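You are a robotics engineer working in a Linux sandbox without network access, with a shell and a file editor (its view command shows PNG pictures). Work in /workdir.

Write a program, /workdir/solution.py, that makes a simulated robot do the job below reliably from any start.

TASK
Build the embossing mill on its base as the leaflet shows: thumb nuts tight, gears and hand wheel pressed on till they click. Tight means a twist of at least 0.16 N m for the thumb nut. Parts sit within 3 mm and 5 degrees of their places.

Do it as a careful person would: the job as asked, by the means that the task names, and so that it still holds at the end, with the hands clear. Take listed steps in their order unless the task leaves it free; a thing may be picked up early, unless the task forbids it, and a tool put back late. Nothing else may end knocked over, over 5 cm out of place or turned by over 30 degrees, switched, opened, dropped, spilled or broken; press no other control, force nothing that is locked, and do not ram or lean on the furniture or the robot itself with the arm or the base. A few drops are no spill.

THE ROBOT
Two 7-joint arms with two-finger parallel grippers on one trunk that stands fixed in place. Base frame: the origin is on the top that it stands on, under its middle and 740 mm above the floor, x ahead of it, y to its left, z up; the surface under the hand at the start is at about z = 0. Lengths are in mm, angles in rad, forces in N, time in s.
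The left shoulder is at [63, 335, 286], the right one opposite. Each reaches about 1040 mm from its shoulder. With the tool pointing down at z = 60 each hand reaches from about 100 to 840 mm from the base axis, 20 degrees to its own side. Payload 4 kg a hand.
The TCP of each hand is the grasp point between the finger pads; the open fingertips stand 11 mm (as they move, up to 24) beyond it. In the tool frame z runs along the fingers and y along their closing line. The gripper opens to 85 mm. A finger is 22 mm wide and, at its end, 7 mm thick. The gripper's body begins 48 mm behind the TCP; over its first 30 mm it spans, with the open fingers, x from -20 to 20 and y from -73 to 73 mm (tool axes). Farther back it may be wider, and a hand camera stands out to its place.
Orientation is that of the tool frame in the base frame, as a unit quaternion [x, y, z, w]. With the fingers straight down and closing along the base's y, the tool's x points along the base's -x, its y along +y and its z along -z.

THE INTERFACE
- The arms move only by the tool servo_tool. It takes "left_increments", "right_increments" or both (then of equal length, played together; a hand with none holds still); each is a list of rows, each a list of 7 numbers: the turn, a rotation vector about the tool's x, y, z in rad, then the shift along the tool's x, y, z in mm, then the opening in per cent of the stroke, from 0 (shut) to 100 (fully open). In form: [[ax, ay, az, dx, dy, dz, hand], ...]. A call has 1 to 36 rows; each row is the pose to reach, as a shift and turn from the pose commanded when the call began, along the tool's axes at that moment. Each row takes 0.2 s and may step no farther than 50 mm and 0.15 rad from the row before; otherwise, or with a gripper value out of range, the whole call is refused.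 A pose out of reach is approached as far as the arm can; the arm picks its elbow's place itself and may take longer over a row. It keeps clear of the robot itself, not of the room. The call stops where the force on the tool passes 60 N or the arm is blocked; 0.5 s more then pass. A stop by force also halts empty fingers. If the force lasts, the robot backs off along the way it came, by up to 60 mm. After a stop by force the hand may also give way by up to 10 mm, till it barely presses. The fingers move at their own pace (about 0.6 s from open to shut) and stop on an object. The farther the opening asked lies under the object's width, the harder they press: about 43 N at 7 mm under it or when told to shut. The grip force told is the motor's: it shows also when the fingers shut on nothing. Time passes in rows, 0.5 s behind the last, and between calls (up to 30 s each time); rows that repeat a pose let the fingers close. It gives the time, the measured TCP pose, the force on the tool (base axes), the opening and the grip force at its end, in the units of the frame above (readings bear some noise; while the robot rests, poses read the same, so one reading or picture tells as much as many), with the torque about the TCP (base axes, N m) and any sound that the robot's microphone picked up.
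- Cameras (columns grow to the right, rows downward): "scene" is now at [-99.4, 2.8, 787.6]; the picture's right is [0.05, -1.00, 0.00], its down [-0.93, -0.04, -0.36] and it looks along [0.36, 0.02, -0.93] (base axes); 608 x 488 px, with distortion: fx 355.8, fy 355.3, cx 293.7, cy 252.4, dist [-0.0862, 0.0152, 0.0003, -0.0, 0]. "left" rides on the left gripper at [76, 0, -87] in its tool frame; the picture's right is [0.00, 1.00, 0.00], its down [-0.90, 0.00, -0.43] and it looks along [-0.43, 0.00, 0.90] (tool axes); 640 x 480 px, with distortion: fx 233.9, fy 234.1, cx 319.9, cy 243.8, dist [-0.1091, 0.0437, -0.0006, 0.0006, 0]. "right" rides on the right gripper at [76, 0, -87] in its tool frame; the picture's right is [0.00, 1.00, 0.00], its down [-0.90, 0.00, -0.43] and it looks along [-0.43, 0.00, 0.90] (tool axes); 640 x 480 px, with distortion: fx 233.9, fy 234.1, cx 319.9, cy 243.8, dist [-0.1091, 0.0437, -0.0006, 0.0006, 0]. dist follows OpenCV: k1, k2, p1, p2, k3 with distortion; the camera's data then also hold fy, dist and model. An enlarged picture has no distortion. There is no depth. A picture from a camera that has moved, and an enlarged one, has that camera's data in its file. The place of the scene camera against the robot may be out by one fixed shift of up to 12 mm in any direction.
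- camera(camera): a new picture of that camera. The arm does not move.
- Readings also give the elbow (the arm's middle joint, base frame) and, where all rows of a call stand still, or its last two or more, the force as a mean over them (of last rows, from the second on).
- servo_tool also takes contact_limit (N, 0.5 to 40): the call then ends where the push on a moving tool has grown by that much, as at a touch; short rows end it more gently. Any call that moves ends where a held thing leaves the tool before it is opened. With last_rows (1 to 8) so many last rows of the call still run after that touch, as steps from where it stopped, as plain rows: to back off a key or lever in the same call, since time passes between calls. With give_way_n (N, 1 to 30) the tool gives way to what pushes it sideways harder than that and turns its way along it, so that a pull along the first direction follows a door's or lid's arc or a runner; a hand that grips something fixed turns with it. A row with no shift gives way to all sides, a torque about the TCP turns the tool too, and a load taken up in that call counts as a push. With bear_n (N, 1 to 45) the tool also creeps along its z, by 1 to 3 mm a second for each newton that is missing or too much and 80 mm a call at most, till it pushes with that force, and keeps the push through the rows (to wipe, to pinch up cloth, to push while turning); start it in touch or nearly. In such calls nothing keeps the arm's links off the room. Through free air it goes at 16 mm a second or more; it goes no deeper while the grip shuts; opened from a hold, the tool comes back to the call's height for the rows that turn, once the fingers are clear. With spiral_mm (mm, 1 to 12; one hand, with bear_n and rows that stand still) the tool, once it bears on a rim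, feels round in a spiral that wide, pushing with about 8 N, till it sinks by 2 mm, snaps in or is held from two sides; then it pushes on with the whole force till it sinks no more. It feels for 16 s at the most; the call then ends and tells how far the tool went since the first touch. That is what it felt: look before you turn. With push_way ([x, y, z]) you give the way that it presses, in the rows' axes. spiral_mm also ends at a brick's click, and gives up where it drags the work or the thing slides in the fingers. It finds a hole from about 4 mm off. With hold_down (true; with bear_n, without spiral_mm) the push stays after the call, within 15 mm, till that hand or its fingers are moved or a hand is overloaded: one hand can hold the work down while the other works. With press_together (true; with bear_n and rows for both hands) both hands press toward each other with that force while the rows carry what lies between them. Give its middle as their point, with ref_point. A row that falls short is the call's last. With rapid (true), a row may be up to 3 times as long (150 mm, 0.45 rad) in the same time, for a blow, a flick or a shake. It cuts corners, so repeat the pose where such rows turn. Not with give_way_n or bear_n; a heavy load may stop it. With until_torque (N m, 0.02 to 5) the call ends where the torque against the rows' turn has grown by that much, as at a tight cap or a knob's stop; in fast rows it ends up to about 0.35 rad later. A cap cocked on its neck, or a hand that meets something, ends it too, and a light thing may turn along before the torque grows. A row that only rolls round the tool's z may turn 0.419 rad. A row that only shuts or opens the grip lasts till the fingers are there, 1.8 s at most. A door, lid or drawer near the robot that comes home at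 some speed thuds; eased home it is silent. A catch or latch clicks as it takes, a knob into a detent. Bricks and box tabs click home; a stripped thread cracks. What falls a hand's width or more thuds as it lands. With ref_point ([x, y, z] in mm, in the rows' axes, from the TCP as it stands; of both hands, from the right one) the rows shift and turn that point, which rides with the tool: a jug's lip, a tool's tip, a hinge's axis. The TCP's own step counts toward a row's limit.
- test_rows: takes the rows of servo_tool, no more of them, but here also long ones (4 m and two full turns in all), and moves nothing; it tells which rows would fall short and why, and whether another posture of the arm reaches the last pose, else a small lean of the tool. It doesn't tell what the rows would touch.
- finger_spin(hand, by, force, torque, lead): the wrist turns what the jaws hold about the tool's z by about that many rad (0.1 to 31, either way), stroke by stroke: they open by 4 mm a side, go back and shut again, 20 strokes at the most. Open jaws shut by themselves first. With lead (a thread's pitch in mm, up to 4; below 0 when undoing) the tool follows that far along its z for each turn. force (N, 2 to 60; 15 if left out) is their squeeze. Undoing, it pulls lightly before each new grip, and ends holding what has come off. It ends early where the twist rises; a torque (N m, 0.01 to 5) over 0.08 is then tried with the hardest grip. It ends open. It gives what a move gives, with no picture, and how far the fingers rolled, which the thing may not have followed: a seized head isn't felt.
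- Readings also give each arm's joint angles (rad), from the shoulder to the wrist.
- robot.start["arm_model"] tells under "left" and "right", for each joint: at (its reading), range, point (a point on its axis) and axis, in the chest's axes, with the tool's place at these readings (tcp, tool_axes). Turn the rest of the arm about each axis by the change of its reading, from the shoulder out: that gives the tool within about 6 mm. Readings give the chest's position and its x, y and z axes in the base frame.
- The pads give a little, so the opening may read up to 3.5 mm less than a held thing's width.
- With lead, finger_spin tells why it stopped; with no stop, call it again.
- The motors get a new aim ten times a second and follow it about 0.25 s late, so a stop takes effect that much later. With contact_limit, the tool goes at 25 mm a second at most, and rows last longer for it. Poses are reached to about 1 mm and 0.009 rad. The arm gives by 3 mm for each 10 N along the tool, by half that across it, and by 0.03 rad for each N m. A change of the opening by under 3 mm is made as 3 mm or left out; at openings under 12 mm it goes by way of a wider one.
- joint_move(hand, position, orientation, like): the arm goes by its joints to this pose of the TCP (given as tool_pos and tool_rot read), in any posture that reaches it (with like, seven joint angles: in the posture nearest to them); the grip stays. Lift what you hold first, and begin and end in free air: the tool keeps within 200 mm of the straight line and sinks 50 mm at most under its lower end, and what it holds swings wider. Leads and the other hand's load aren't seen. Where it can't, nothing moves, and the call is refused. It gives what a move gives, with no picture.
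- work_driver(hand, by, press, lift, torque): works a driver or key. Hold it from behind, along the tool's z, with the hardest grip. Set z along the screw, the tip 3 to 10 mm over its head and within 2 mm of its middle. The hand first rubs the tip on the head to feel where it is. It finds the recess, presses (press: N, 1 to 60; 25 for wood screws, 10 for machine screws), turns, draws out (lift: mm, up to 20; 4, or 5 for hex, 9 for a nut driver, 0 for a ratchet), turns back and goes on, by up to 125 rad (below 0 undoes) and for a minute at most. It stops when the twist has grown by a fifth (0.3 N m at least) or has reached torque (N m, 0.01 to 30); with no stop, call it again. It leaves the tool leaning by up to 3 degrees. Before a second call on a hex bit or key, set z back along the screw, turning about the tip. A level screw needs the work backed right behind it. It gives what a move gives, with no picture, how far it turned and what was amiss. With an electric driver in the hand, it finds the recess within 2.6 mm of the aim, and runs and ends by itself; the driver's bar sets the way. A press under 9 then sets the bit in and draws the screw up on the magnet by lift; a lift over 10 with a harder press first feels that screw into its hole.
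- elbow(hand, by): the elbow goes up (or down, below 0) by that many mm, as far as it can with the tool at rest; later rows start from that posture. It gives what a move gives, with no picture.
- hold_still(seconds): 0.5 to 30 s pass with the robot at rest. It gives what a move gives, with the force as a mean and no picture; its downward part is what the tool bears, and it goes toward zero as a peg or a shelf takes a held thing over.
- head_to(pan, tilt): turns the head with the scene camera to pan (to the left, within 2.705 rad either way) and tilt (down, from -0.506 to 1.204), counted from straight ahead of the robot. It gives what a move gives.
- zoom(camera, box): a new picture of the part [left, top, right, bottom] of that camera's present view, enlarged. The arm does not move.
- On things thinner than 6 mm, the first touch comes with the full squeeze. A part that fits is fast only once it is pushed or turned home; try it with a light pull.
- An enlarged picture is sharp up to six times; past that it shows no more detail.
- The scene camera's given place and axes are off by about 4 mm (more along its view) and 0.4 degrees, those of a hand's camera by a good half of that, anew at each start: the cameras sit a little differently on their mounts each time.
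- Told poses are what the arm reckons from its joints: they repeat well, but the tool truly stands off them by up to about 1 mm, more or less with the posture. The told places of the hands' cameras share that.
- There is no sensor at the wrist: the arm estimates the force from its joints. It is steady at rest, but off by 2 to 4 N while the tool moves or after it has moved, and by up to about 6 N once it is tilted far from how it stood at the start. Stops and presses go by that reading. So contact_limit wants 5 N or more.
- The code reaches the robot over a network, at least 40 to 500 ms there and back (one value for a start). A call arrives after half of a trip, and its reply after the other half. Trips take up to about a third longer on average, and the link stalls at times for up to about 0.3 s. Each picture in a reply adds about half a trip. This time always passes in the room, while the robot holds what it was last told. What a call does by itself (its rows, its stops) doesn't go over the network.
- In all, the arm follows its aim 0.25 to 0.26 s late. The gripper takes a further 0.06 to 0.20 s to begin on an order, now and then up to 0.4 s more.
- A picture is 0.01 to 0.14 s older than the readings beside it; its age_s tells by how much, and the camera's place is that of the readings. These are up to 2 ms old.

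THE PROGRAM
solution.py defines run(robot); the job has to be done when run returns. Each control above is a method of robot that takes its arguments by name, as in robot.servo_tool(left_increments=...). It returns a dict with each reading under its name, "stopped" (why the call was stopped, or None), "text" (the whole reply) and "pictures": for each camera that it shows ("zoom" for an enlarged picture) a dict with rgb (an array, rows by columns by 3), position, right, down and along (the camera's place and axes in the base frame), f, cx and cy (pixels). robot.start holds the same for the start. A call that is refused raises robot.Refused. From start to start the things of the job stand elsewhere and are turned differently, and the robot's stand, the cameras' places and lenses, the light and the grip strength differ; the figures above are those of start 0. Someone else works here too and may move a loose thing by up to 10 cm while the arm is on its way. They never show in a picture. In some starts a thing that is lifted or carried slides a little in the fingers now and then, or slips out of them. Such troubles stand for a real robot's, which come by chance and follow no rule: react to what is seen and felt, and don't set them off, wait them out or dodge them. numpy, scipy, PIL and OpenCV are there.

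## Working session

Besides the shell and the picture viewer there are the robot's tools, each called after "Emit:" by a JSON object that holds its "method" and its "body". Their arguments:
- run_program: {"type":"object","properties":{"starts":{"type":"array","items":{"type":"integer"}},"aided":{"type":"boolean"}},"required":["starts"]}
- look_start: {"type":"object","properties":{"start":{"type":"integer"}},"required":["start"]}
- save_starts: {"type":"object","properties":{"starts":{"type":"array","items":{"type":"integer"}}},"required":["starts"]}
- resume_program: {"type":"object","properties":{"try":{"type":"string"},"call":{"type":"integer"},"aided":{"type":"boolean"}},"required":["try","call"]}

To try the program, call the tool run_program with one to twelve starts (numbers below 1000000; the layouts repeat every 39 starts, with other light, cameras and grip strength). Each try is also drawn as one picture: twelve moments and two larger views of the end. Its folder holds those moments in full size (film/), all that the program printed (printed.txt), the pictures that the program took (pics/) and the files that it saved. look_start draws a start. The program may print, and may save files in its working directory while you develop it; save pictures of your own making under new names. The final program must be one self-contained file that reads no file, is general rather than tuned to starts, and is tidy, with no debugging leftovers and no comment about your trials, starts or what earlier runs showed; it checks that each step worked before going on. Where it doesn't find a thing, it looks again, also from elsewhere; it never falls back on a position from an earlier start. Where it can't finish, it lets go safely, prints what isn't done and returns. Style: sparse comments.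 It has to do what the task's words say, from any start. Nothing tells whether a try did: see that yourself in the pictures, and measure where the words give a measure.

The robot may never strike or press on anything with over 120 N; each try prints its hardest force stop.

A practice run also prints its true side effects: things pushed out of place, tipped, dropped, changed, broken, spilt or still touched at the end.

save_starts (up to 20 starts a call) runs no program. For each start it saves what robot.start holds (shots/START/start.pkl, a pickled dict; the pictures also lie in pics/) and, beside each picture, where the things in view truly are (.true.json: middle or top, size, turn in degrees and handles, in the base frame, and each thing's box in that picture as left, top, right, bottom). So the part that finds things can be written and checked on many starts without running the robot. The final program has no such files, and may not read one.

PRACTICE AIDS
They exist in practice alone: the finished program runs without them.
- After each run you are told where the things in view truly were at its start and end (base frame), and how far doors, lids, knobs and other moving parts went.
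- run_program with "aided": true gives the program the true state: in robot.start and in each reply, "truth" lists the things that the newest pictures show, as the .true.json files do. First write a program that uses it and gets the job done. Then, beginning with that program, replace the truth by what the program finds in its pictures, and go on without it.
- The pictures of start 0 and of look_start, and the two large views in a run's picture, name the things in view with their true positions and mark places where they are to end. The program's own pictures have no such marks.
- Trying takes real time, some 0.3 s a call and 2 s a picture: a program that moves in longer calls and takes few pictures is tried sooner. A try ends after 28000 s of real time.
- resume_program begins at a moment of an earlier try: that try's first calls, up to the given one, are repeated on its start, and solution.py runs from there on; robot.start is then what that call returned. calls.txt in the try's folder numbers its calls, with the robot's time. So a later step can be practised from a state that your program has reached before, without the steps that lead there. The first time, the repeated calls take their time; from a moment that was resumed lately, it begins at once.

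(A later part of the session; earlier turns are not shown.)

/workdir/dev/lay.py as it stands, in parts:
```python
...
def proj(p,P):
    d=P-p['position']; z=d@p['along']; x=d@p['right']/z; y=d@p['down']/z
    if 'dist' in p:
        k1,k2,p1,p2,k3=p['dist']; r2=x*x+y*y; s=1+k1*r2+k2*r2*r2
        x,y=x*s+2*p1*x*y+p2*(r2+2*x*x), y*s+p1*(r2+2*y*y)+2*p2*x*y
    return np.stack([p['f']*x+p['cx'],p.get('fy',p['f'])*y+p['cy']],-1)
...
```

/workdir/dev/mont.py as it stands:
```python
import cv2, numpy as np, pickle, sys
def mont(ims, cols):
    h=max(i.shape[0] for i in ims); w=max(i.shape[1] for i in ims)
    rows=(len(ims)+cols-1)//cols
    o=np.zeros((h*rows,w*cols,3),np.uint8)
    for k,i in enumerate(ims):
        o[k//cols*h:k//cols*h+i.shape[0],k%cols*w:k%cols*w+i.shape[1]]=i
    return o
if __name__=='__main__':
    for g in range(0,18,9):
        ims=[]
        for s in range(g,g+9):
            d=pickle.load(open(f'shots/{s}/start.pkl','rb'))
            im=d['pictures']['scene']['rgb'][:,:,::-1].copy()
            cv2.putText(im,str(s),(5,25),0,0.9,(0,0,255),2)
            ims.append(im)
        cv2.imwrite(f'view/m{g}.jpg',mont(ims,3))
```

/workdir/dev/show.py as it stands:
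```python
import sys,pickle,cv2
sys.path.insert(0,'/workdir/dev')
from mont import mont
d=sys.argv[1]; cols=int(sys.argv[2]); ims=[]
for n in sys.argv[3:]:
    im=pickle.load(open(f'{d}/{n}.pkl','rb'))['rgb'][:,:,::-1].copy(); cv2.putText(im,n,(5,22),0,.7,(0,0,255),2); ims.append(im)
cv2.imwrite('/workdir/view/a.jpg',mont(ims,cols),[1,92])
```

```bash
cd /workdir; d=runs/007_start5; grep blocke $d/printed.txt | cut -c150-; python3 dev/show.py $d 3 table0 table1 table2 white0 white1 black0 black1 pad0 cheek0; cp view/a.jpg view/b.jpg;  python3 dev/show.py $d 3 bridge0 bridge1 nut1 wheel0 wheel1 nut2 gear0 gear1 nut3; cp view/a.jpg view/c.jpg; cp runs/006_start5/{base0,base1,roll0}.pkl $d/;  python3 dev/show.py $d 3 base0 base4 roll0 roll2 gs gside g100 g35 own35
```

```text
5, 1.187, 2.85, -1.866, -2.723] stopped (right hand): the arm was blocked (forearm on something outside); the commanded pose is now the measured one 96.2
```

View /workdir/view/b.jpg

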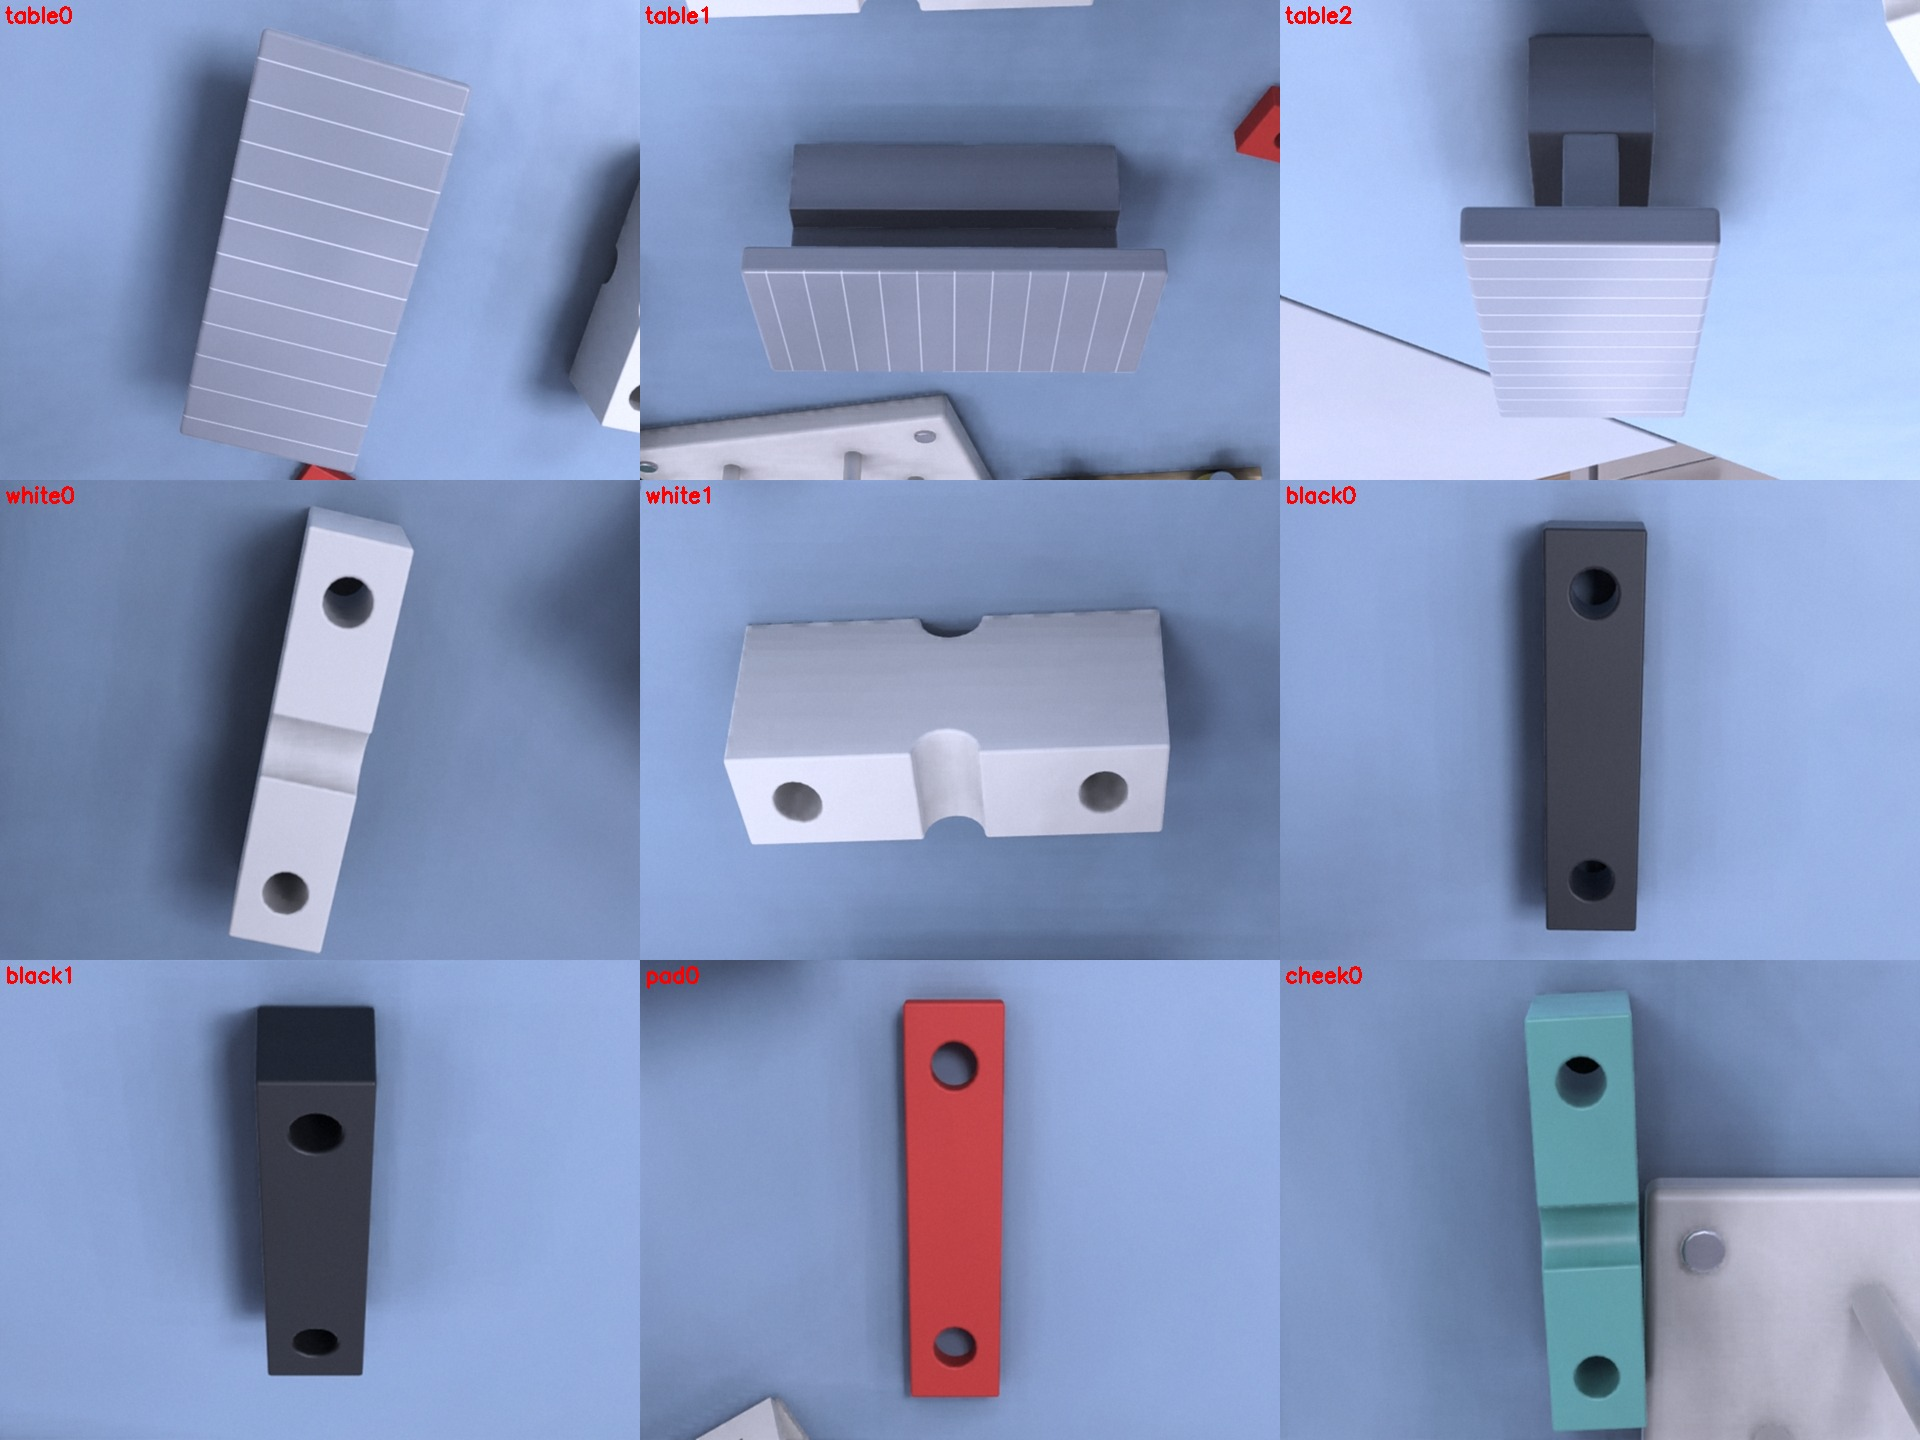

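View /workdir/view/c.jpg

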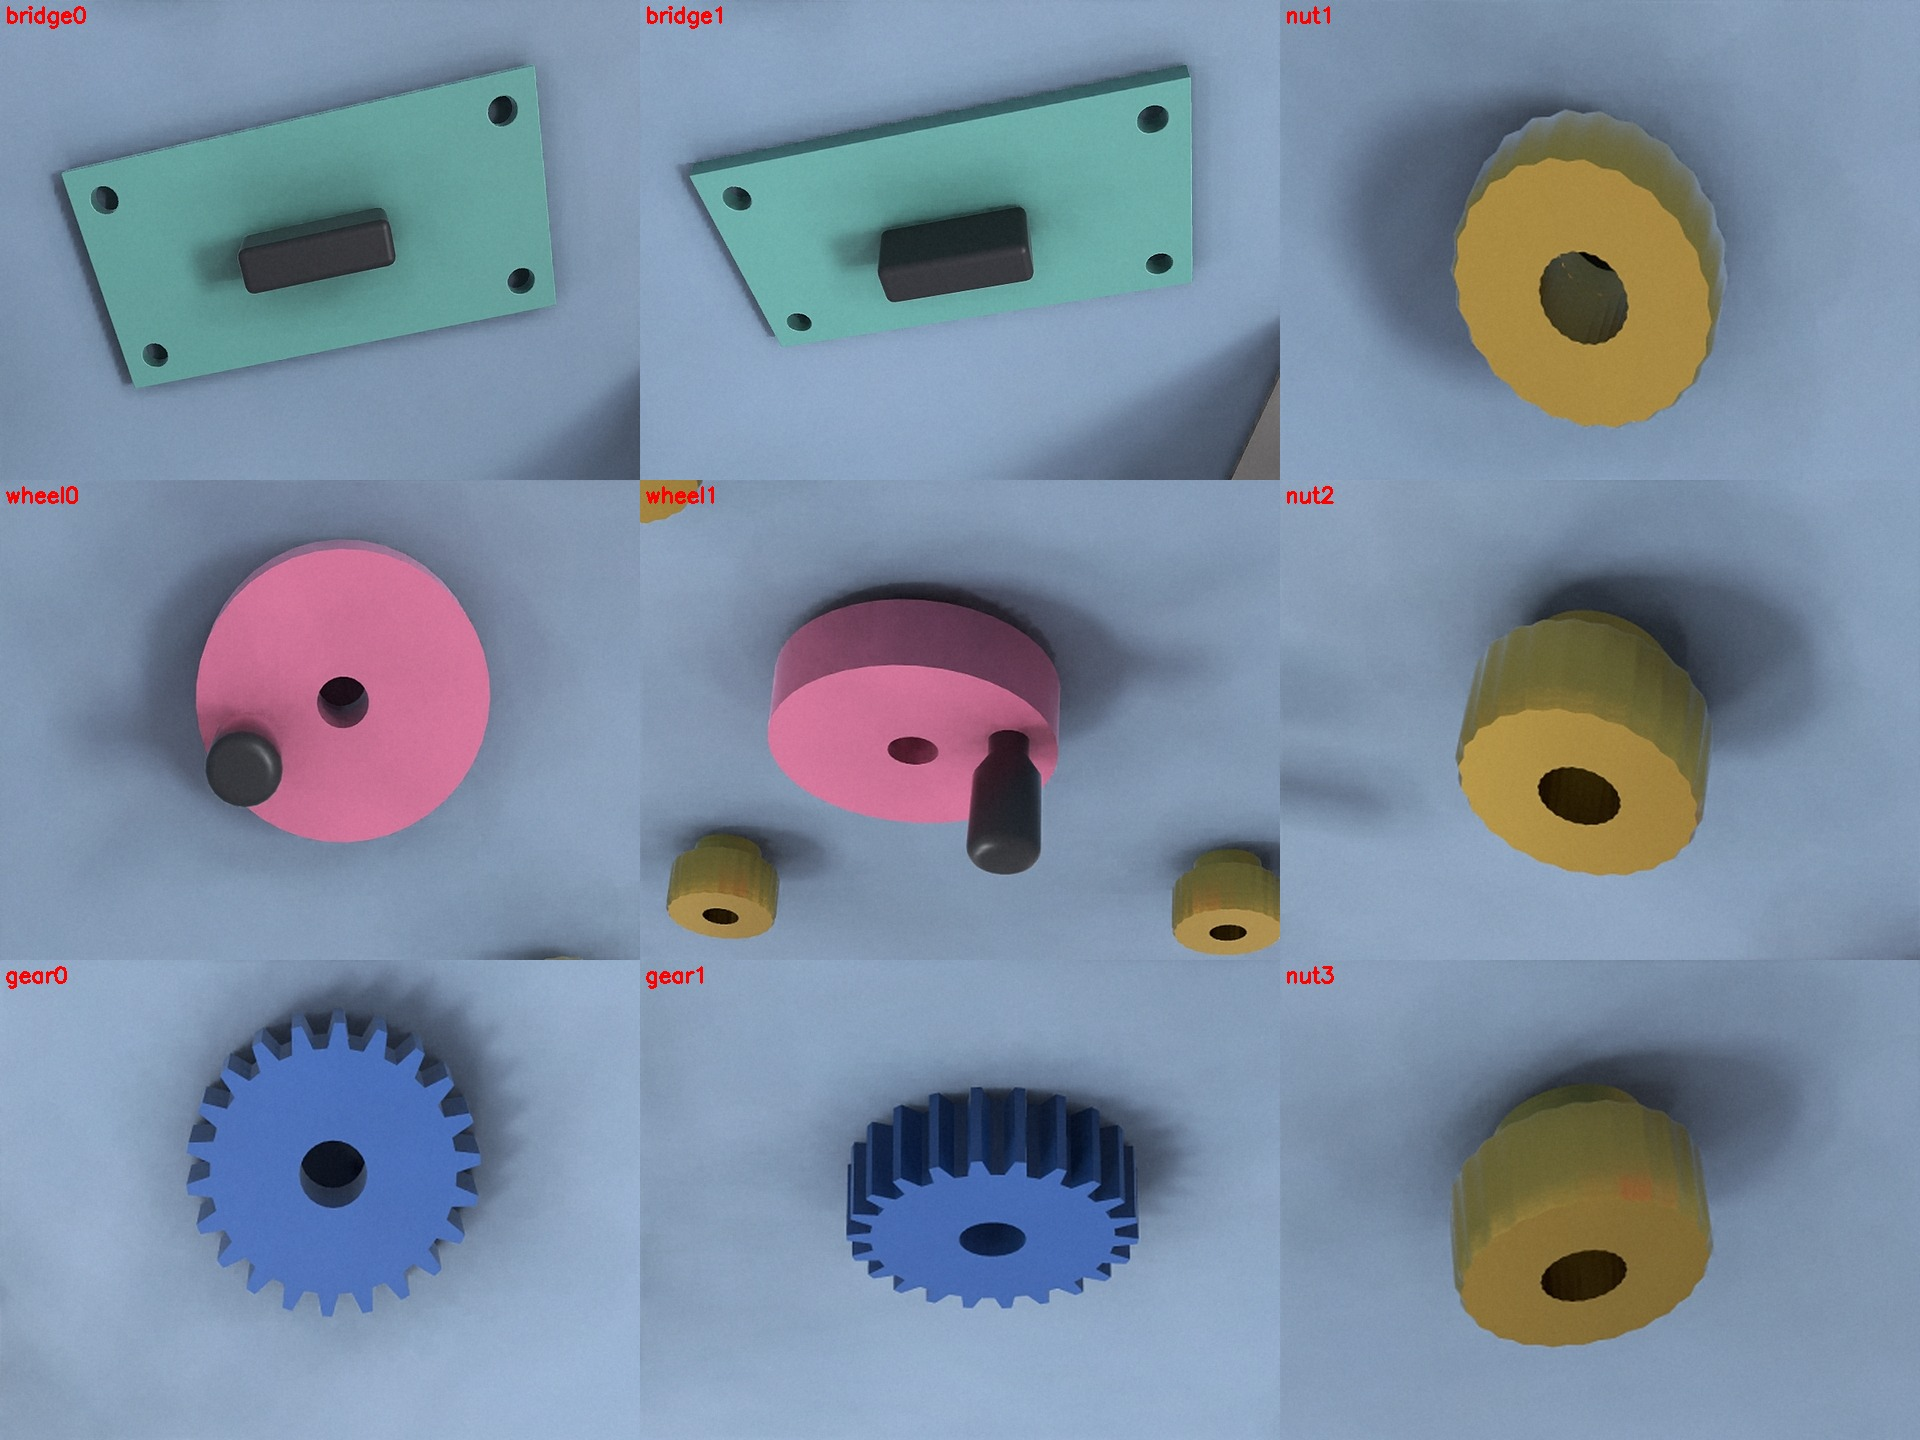

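View /workdir/view/a.jpg

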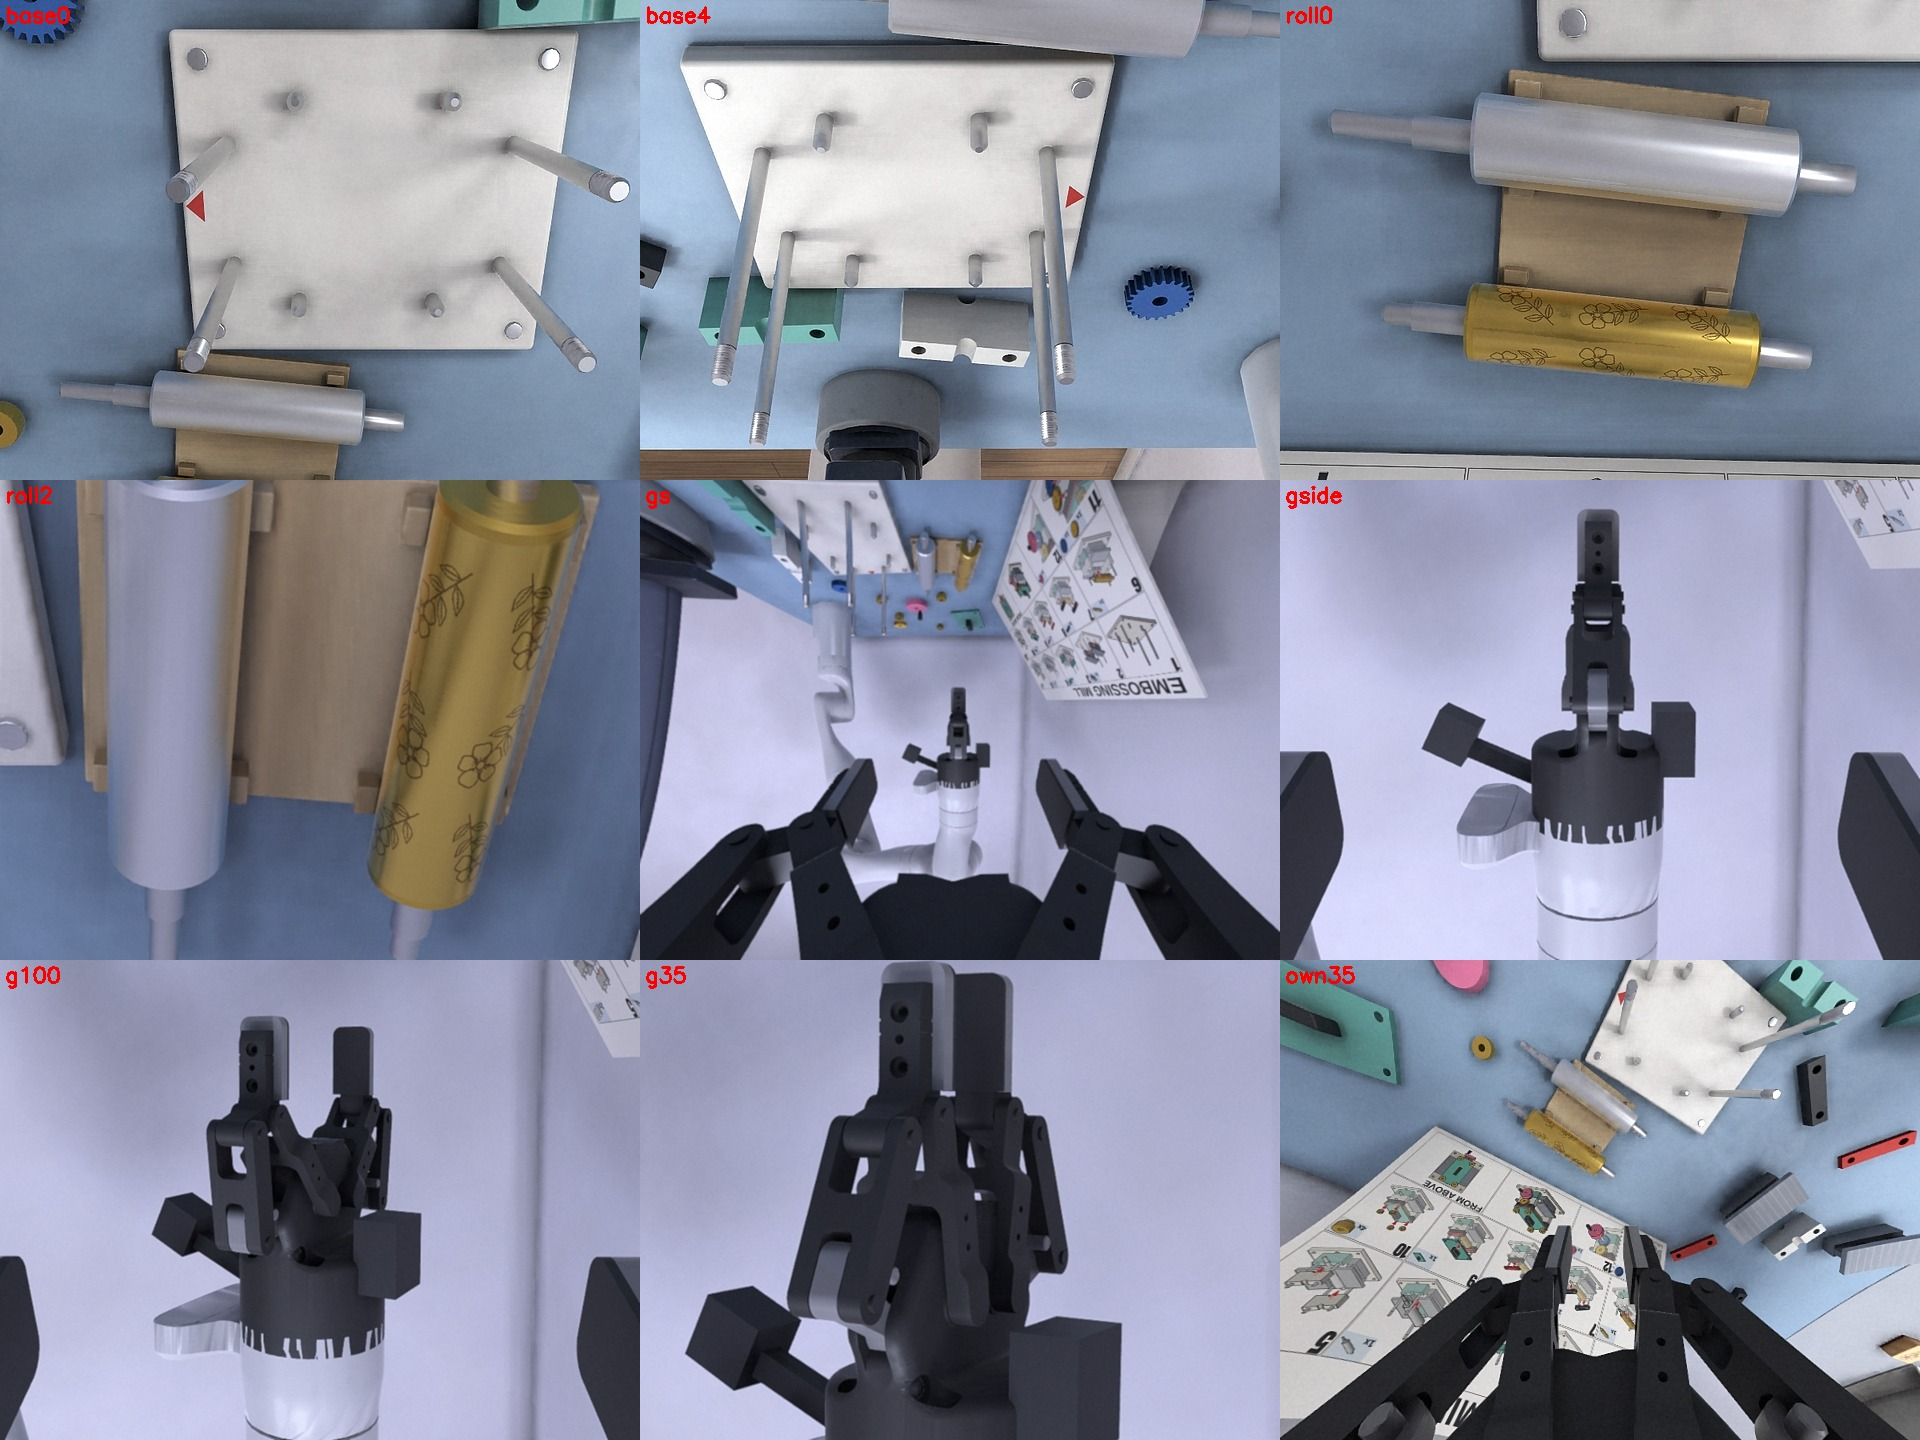

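```bash
cd /workdir
cat > dev/meas.py <<'E'
import pickle,numpy as np,cv2
np.set_printoptions(precision=2,suppress=True,linewidth=150)
def L(n,d='runs/007_start5'): return pickle.load(open(f'{d}/{n}.pkl','rb'))
def ray(p,u):
    d=p['along']+p['right']*(u[0]-p['cx'])/p['f']+p['down']*(u[1]-p['cy'])/p['f']; return d/np.linalg.norm(d)
def on(p,u,z):
    d=ray(p,u); return p['position']+d*(z-p['position'][2])/d[2]
def tri(*a):
    A=np.zeros((3,3));b=np.zeros(3)
    for p,u in a:
        d=ray(p,u);M=np.eye(3)-np.outer(d,d);A+=M;b+=M@p['position']
    return np.linalg.solve(A,b)
def height(p,top,bot,z0=0):
    B=on(p,bot,z0); d=ray(p,top); t=(B-p['position'])[:2]@d[:2]/(d[:2]@d[:2]); return (p['position']+t*d)[2]
E
python3 - <<'E'
import sys; sys.path.insert(0,'dev')
from meas import *
b0,b4=L('base0'),L('base4')
for n,u,v in [('post',(180,188),(1066-640,380)),('post',(619,190),(720-640,381)),('post',(196,361),(1050-640,442)),('post',(587,364),(758-640,441))]: pass
print('posts'); 
for u,v in [((180,188),(1050-640,442)),((619,190),(758-640,441)),((196,361),(1066-640,380)),((587,364),(720-640,381))]: print(tri((b0,u),(b4,v)))
print('screws')
for u,v in [((513,331),(715-640,90)),((218,331),(1083-640,89))]: print(tri((b0,u),(b4,v)))
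print('pegs')
for u,v in [((437,310),(821-640,149)),((297,312),(980-640,149)),((455,101),(851-640,283)),((293,101),(975-640,283))]: print(tri((b0,u),(b4,v)))
print('tri',tri((b0,(186,206)),(b4,(1085-640,197))))
for z in (10,12):
  print([on(b0,u,z) for u in [(170,31),(577,31),(533,348),(198,348),(198,58),(549,59),(204,191),(204,222)]])
t=L('table2'); 
print('table foot',on(t,(1529-1280,37),0),on(t,(1653-1280,37),0),height(t,(1528-1280,132),(1529-1280,37)))
h=height(t,(1528-1280,132),(1529-1280,37)); print('web',on(t,(1563-1280,134),h),on(t,(1618-1280,134),h))
print('top',on(t,(1461-1280,241),55),on(t,(1720-1280,241),55),on(t,(1500-1280,417),55), height(t,(1461-1280,209),(1461-1280,241),55))
t=L('table1'); print(on(t,(795-640,145),0),on(t,(1115-640,147),0),height(t,(790-640,209),(795-640,145)),on(t,(742-640,270),55),on(t,(1168-640,271),55),on(t,(766-640,272),55),on(t,(804-640,272),55))
for n,z,pts in [('pad0',8,[(930-640,1066-960),(978-640,1066-960),(954-640,1347-960),(904-640,1002-960),(1004-640,1002-960)]),('white0',40,[(323,602-480),(374,602-480),(275,714-480),(261,774-480)]),
  ('bridge0',6,[(62,173),(535,66),(556,303),(135,387),(91,200),(119,200),(503,111),(521,281)]),('bridge0',32,[(238,250),(392,218),(396,262),(247,293)]),
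  ('wheel0',14,[(196,692-480),(490,692-480),(317,702-480),(369,702-480)]),('wheel0',44,[(206,768-480),(283,768-480)]),('gear0',12,[(187,1187-960),(481,1160-960),(299,1174-960),(368,1174-960),(209,1170-960),(457,1176-960)]),('nut1',18,[(1454-1280,280),(1712-1280,305),(1539-1280,296),(1629-1280,300)])]:
    p=L(n); P=np.array([on(p,u,z) for u in pts]); print(n,P[:,:2].tolist().__repr__()[:0],P[:,:2].round(1).tolist(),np.linalg.norm(np.diff(P,axis=0),axis=1))
print('bridge h',height(L('bridge1'),(1190-640,78),(1187-640,65)))
print('wheel h',height(L('wheel1'),(900-640,665-480),(902-640,599-480)))
print('gear h',height(L('gear1'),(1019-640,1163-960),(1019-640,1087-960)))
print('wheel knob',tri((L('wheel0'),(244,770-480)),(L('wheel1'),(1004-640,856-480))),tri((L('wheel0'),(343,702-480)),(L('wheel1'),(913-640,750-480))))
p=L('roll0')
P=np.array([on(p,(u[0]-1280,u[1]),21.5) for u in [(1331,122),(1411,130),(1473,138),(1800,173),(1856,179)]]); print(P,np.linalg.norm(np.diff(P,axis=0),axis=1))
P=np.array([on(p,(u[0]-1280,u[1]),21.5) for u in [(1383,314),(1412,317),(1467,322),(1759,350),(1812,355)]]); print(P,np.linalg.norm(np.diff(P,axis=0),axis=1))
P=np.array([on(p,(u[0]-1280,u[1]),21.5) for u in [(1370,114),(1368,138),(1440,118),(1437,148),(1640,111),(1632,199)]]); print(np.linalg.norm(np.diff(P,axis=0),axis=1)[::2])
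print('cradle',np.array([on(p,(u[0]-1280,u[1]),6) for u in [(1510,70),(1769,100)]]),np.array([on(p,(u[0]-1280,u[1]),14) for u in [(1517,88),(1541,90),(1738,110),(1762,112),(1505,270),(1528,283)]]))
p=L('gs'); print(p['position'],p['along'])
E
```

```text
posts
[ 217.09 -110.62  141.51]
[217.96  28.36 140.49]
[ 276.56 -110.41  141.94]
[277.88  28.23 142.14]
screws
[315.08  39.73  14.69]
[ 314.83 -122.65   14.88]
pegs
[296.83  -5.82  31.76]
[297.36 -77.81  32.93]
[197.54  -5.54  30.77]
[197.5  -77.75  31.23]
tri [ 247.53 -134.2    13.78]
[array([ 168.8 , -136.06,   10.  ]), array([168.76,  51.43,  10.  ]), array([326.95,  52.73,  10.  ]), array([ 326.97, -135.48,   10.  ]), array([ 180.02, -124.04,   10.  ]), array([180.41,  40.24,  10.  ]), array([ 240.81, -125.73,   10.  ]), array([ 256.45, -126.89,   10.  ])]
[array([ 168.87, -135.67,   12.  ]), array([168.83,  50.76,  12.  ]), array([326.12,  52.04,  12.  ]), array([ 326.13, -135.09,   12.  ]), array([ 180.02, -123.71,   12.  ]), array([180.41,  39.63,  12.  ]), array([ 240.46, -125.4 ,   12.  ]), array([ 256.02, -126.55,   12.  ])]
table foot [372.6  400.33   0.  ] [354.4  379.27   0.  ] 23.818750756421196
web [366.87 394.98  23.82] [358.95 385.81  23.82]
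top [388.65 403.14  55.  ] [353.81 362.83  55.  ] [302.32 478.92  55.  ] 47.77959678367304
[322.81 214.39   0.  ] [415.7  190.31   0.  ] 23.641880699917124 [318.17 230.58  55.  ] [427.69 202.79  55.  ] [323.98 228.19  55.  ] [333.78 225.74  55.  ]
pad0  [[462.8, 185.6], [467.9, 193.8], [516.2, 157.7], [450.0, 187.8], [460.4, 204.5]] [ 9.64 60.25 72.75 19.64]
white0  [[351.2, 298.2], [351.2, 307.8], [372.6, 288.9], [384.7, 285.9]] [ 9.65 28.6  12.46]
bridge0  [[429.1, -534.9], [395.1, -375.7], [475.8, -358.4], [510.1, -517.6], [438.3, -526.0], [438.3, -516.1], [408.9, -384.7], [467.4, -372.2]] [162.78  82.54 162.88  72.3    9.82 134.67  59.82]
bridge0  [[449.3, -472.5], [438.9, -422.7], [453.3, -420.8], [463.9, -470.1]] [50.9  14.52 50.46]
wheel0  [[303.4, -334.2], [303.5, -278.0], [305.4, -311.1], [305.4, -301.1]] [56.17 33.11  9.97]
wheel0  [[309.7, -330.3], [309.7, -317.0]] [13.29]
gear0  [[164.9, -179.6], [140.6, -214.7], [155.9, -193.3], [149.5, -200.9], [164.7, -183.7], [141.0, -210.6]] [42.67 26.31  9.98 22.98 35.86]
nut1  [[351.6, -506.8], [354.0, -481.7], [353.1, -498.7], [353.5, -489.8]] [25.21 17.04  8.86]
bridge h 7.334955665214494
wheel h 14.217354217919421
gear h 12.120977077755612
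wheel knob [ 310.62 -323.08   41.83] [ 304.54 -305.29   17.35]
[[ 347.85 -212.23   21.5 ]
 [ 350.56 -183.51   21.5 ]
 [ 353.31 -161.12   21.5 ]
 [ 365.63  -39.79   21.5 ]
 [ 367.79  -18.5    21.5 ]] [ 28.84  22.56 121.95  21.4 ]
[[ 421.14 -202.35   21.5 ]
 [ 422.41 -190.76   21.5 ]
 [ 424.55 -168.62   21.5 ]
 [ 436.79  -48.54   21.5 ]
 [ 439.03  -26.27   21.5 ]] [ 11.67  22.24 120.7   22.39]
[ 8.45 10.59 31.36]
cradle [[ 331.02 -148.07    6.  ]
 [ 341.29  -50.61    6.  ]] [[ 336.76 -144.96   14.  ]
 [ 337.43 -136.21   14.  ]
 [ 344.2   -63.46   14.  ]
 [ 344.89  -54.5    14.  ]
 [ 404.99 -152.95   14.  ]
 [ 410.42 -143.86   14.  ]]
[421.4 337.2 270.1] [-0.  -1.   0.1]
```

```bash
cd /workdir; cat > dev/col.py <<'E'
import json,pickle,numpy as np,cv2,sys
sys.path.insert(0,'dev')
from lay import proj
np.set_printoptions(precision=2,suppress=True,linewidth=170)
S={}
for s in range(39):
    d=pickle.load(open(f'shots/{s}/start.pkl','rb'))
    for c in('scene','left','right'):
        p=d['pictures'][c]; im=p['rgb'].astype(float)
        t=json.load(open(f'shots/{s}/pics/000_{c}.true.json'))['things']
        def px(P):
            u=proj(p,np.array(P,float))
            if (np.array(P)-p['position'])@p['along']<50 or not(2<u[0]<im.shape[1]-2 and 2<u[1]<(im.shape[0]-2 if c=='scene' else 270)): return None
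            return cv2.getRectSubPix(p['rgb'],(1,1),tuple(u))[0,0].astype(float)
        T=[px([x,y,0]) for x in range(0,600,20) for y in range(-450,450,20)]; T=np.array([x for x in T if x is not None])
        l=np.log(T+8); b=l[:,2]-l[:,0]; T=T[b>np.percentile(b,50)]; ref=np.median(T,0)
        S.setdefault('ref',[]).append(np.log(ref+8))
        for x in T: S.setdefault('table',[]).append(np.log(x+8)-np.log(ref+8))
        for x in t:
            a=np.radians(x['yaw']); o={'top bridge':(45,0,8),'side cheek':(0,15,40),'white bearing':(0,15,40),'thumb nut':(8,0,18)}.get(x['name'],(0,0,x['foot_top_z'][1]))
            v=px([x['centre'][0]+o[0]*np.cos(a)-o[1]*np.sin(a),x['centre'][1]+o[0]*np.sin(a)+o[1]*np.cos(a),o[2]])
            if v is not None: S.setdefault(x['name'],[]).append(np.log(v+8)-np.log(ref+8))
for k,v in S.items():
    v=np.array(v); f=np.c_[v[:,1],v[:,0]-v[:,1],v[:,2]-v[:,1]]
    print(f'{k:18}',len(v),*[np.percentile(f[:,i],[3,15,50,85,97]) for i in range(3)])
E
python3 dev/col.py
```

```text
ref                117 [4.83 4.92 5.02 5.11 5.26] [-0.21 -0.16 -0.13 -0.1  -0.07] [0.09 0.11 0.14 0.17 0.21]
table              58417 [-0.46 -0.14  0.    0.12  0.26] [-0.27 -0.01  0.01  0.02  0.03] [-0.16 -0.01  0.    0.01  0.03]
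side cheek         172 [-0.31  0.05  0.24  0.39  0.48] [-0.35 -0.26 -0.21 -0.13  0.07] [-0.19 -0.18 -0.16 -0.14 -0.1 ]
white bearing      153 [-0.04  0.34  0.49  0.57  0.63] [0.08 0.1  0.13 0.16 0.17] [-0.2  -0.16 -0.14 -0.11 -0.08]
black bearing      184 [-0.91 -0.79 -0.5  -0.24 -0.03] [0.04 0.1  0.13 0.15 0.16] [-0.12 -0.1  -0.09 -0.04 -0.01]
pressure pad       183 [-0.83 -0.65 -0.51 -0.33  0.14] [0.17 0.88 1.03 1.11 1.18] [-0.21 -0.19 -0.17 -0.11 -0.04]
feed table         188 [0.02 0.12 0.21 0.29 0.39] [0.1  0.11 0.12 0.13 0.14] [-0.09 -0.08 -0.07 -0.06 -0.06]
plain roller       116 [-0.13 -0.02  0.13  0.36  0.54] [0.12 0.13 0.16 0.18 0.24] [-0.26 -0.16 -0.11 -0.08 -0.07]
patterned roller   115 [-0.4  -0.3  -0.16 -0.01  0.27] [0.16 0.26 0.32 0.35 0.36] [-0.81 -0.76 -0.72 -0.49 -0.22]
top bridge         99 [-0.92 -0.2  -0.03  0.03  0.09] [-0.31 -0.29 -0.28 -0.25 -0.09] [-0.19 -0.18 -0.17 -0.15 -0.11]
thumb nut          287 [-0.85 -0.38 -0.17 -0.07  0.19] [0.02 0.12 0.31 0.35 0.4 ] [-1.12 -0.81 -0.67 -0.15 -0.  ]
```

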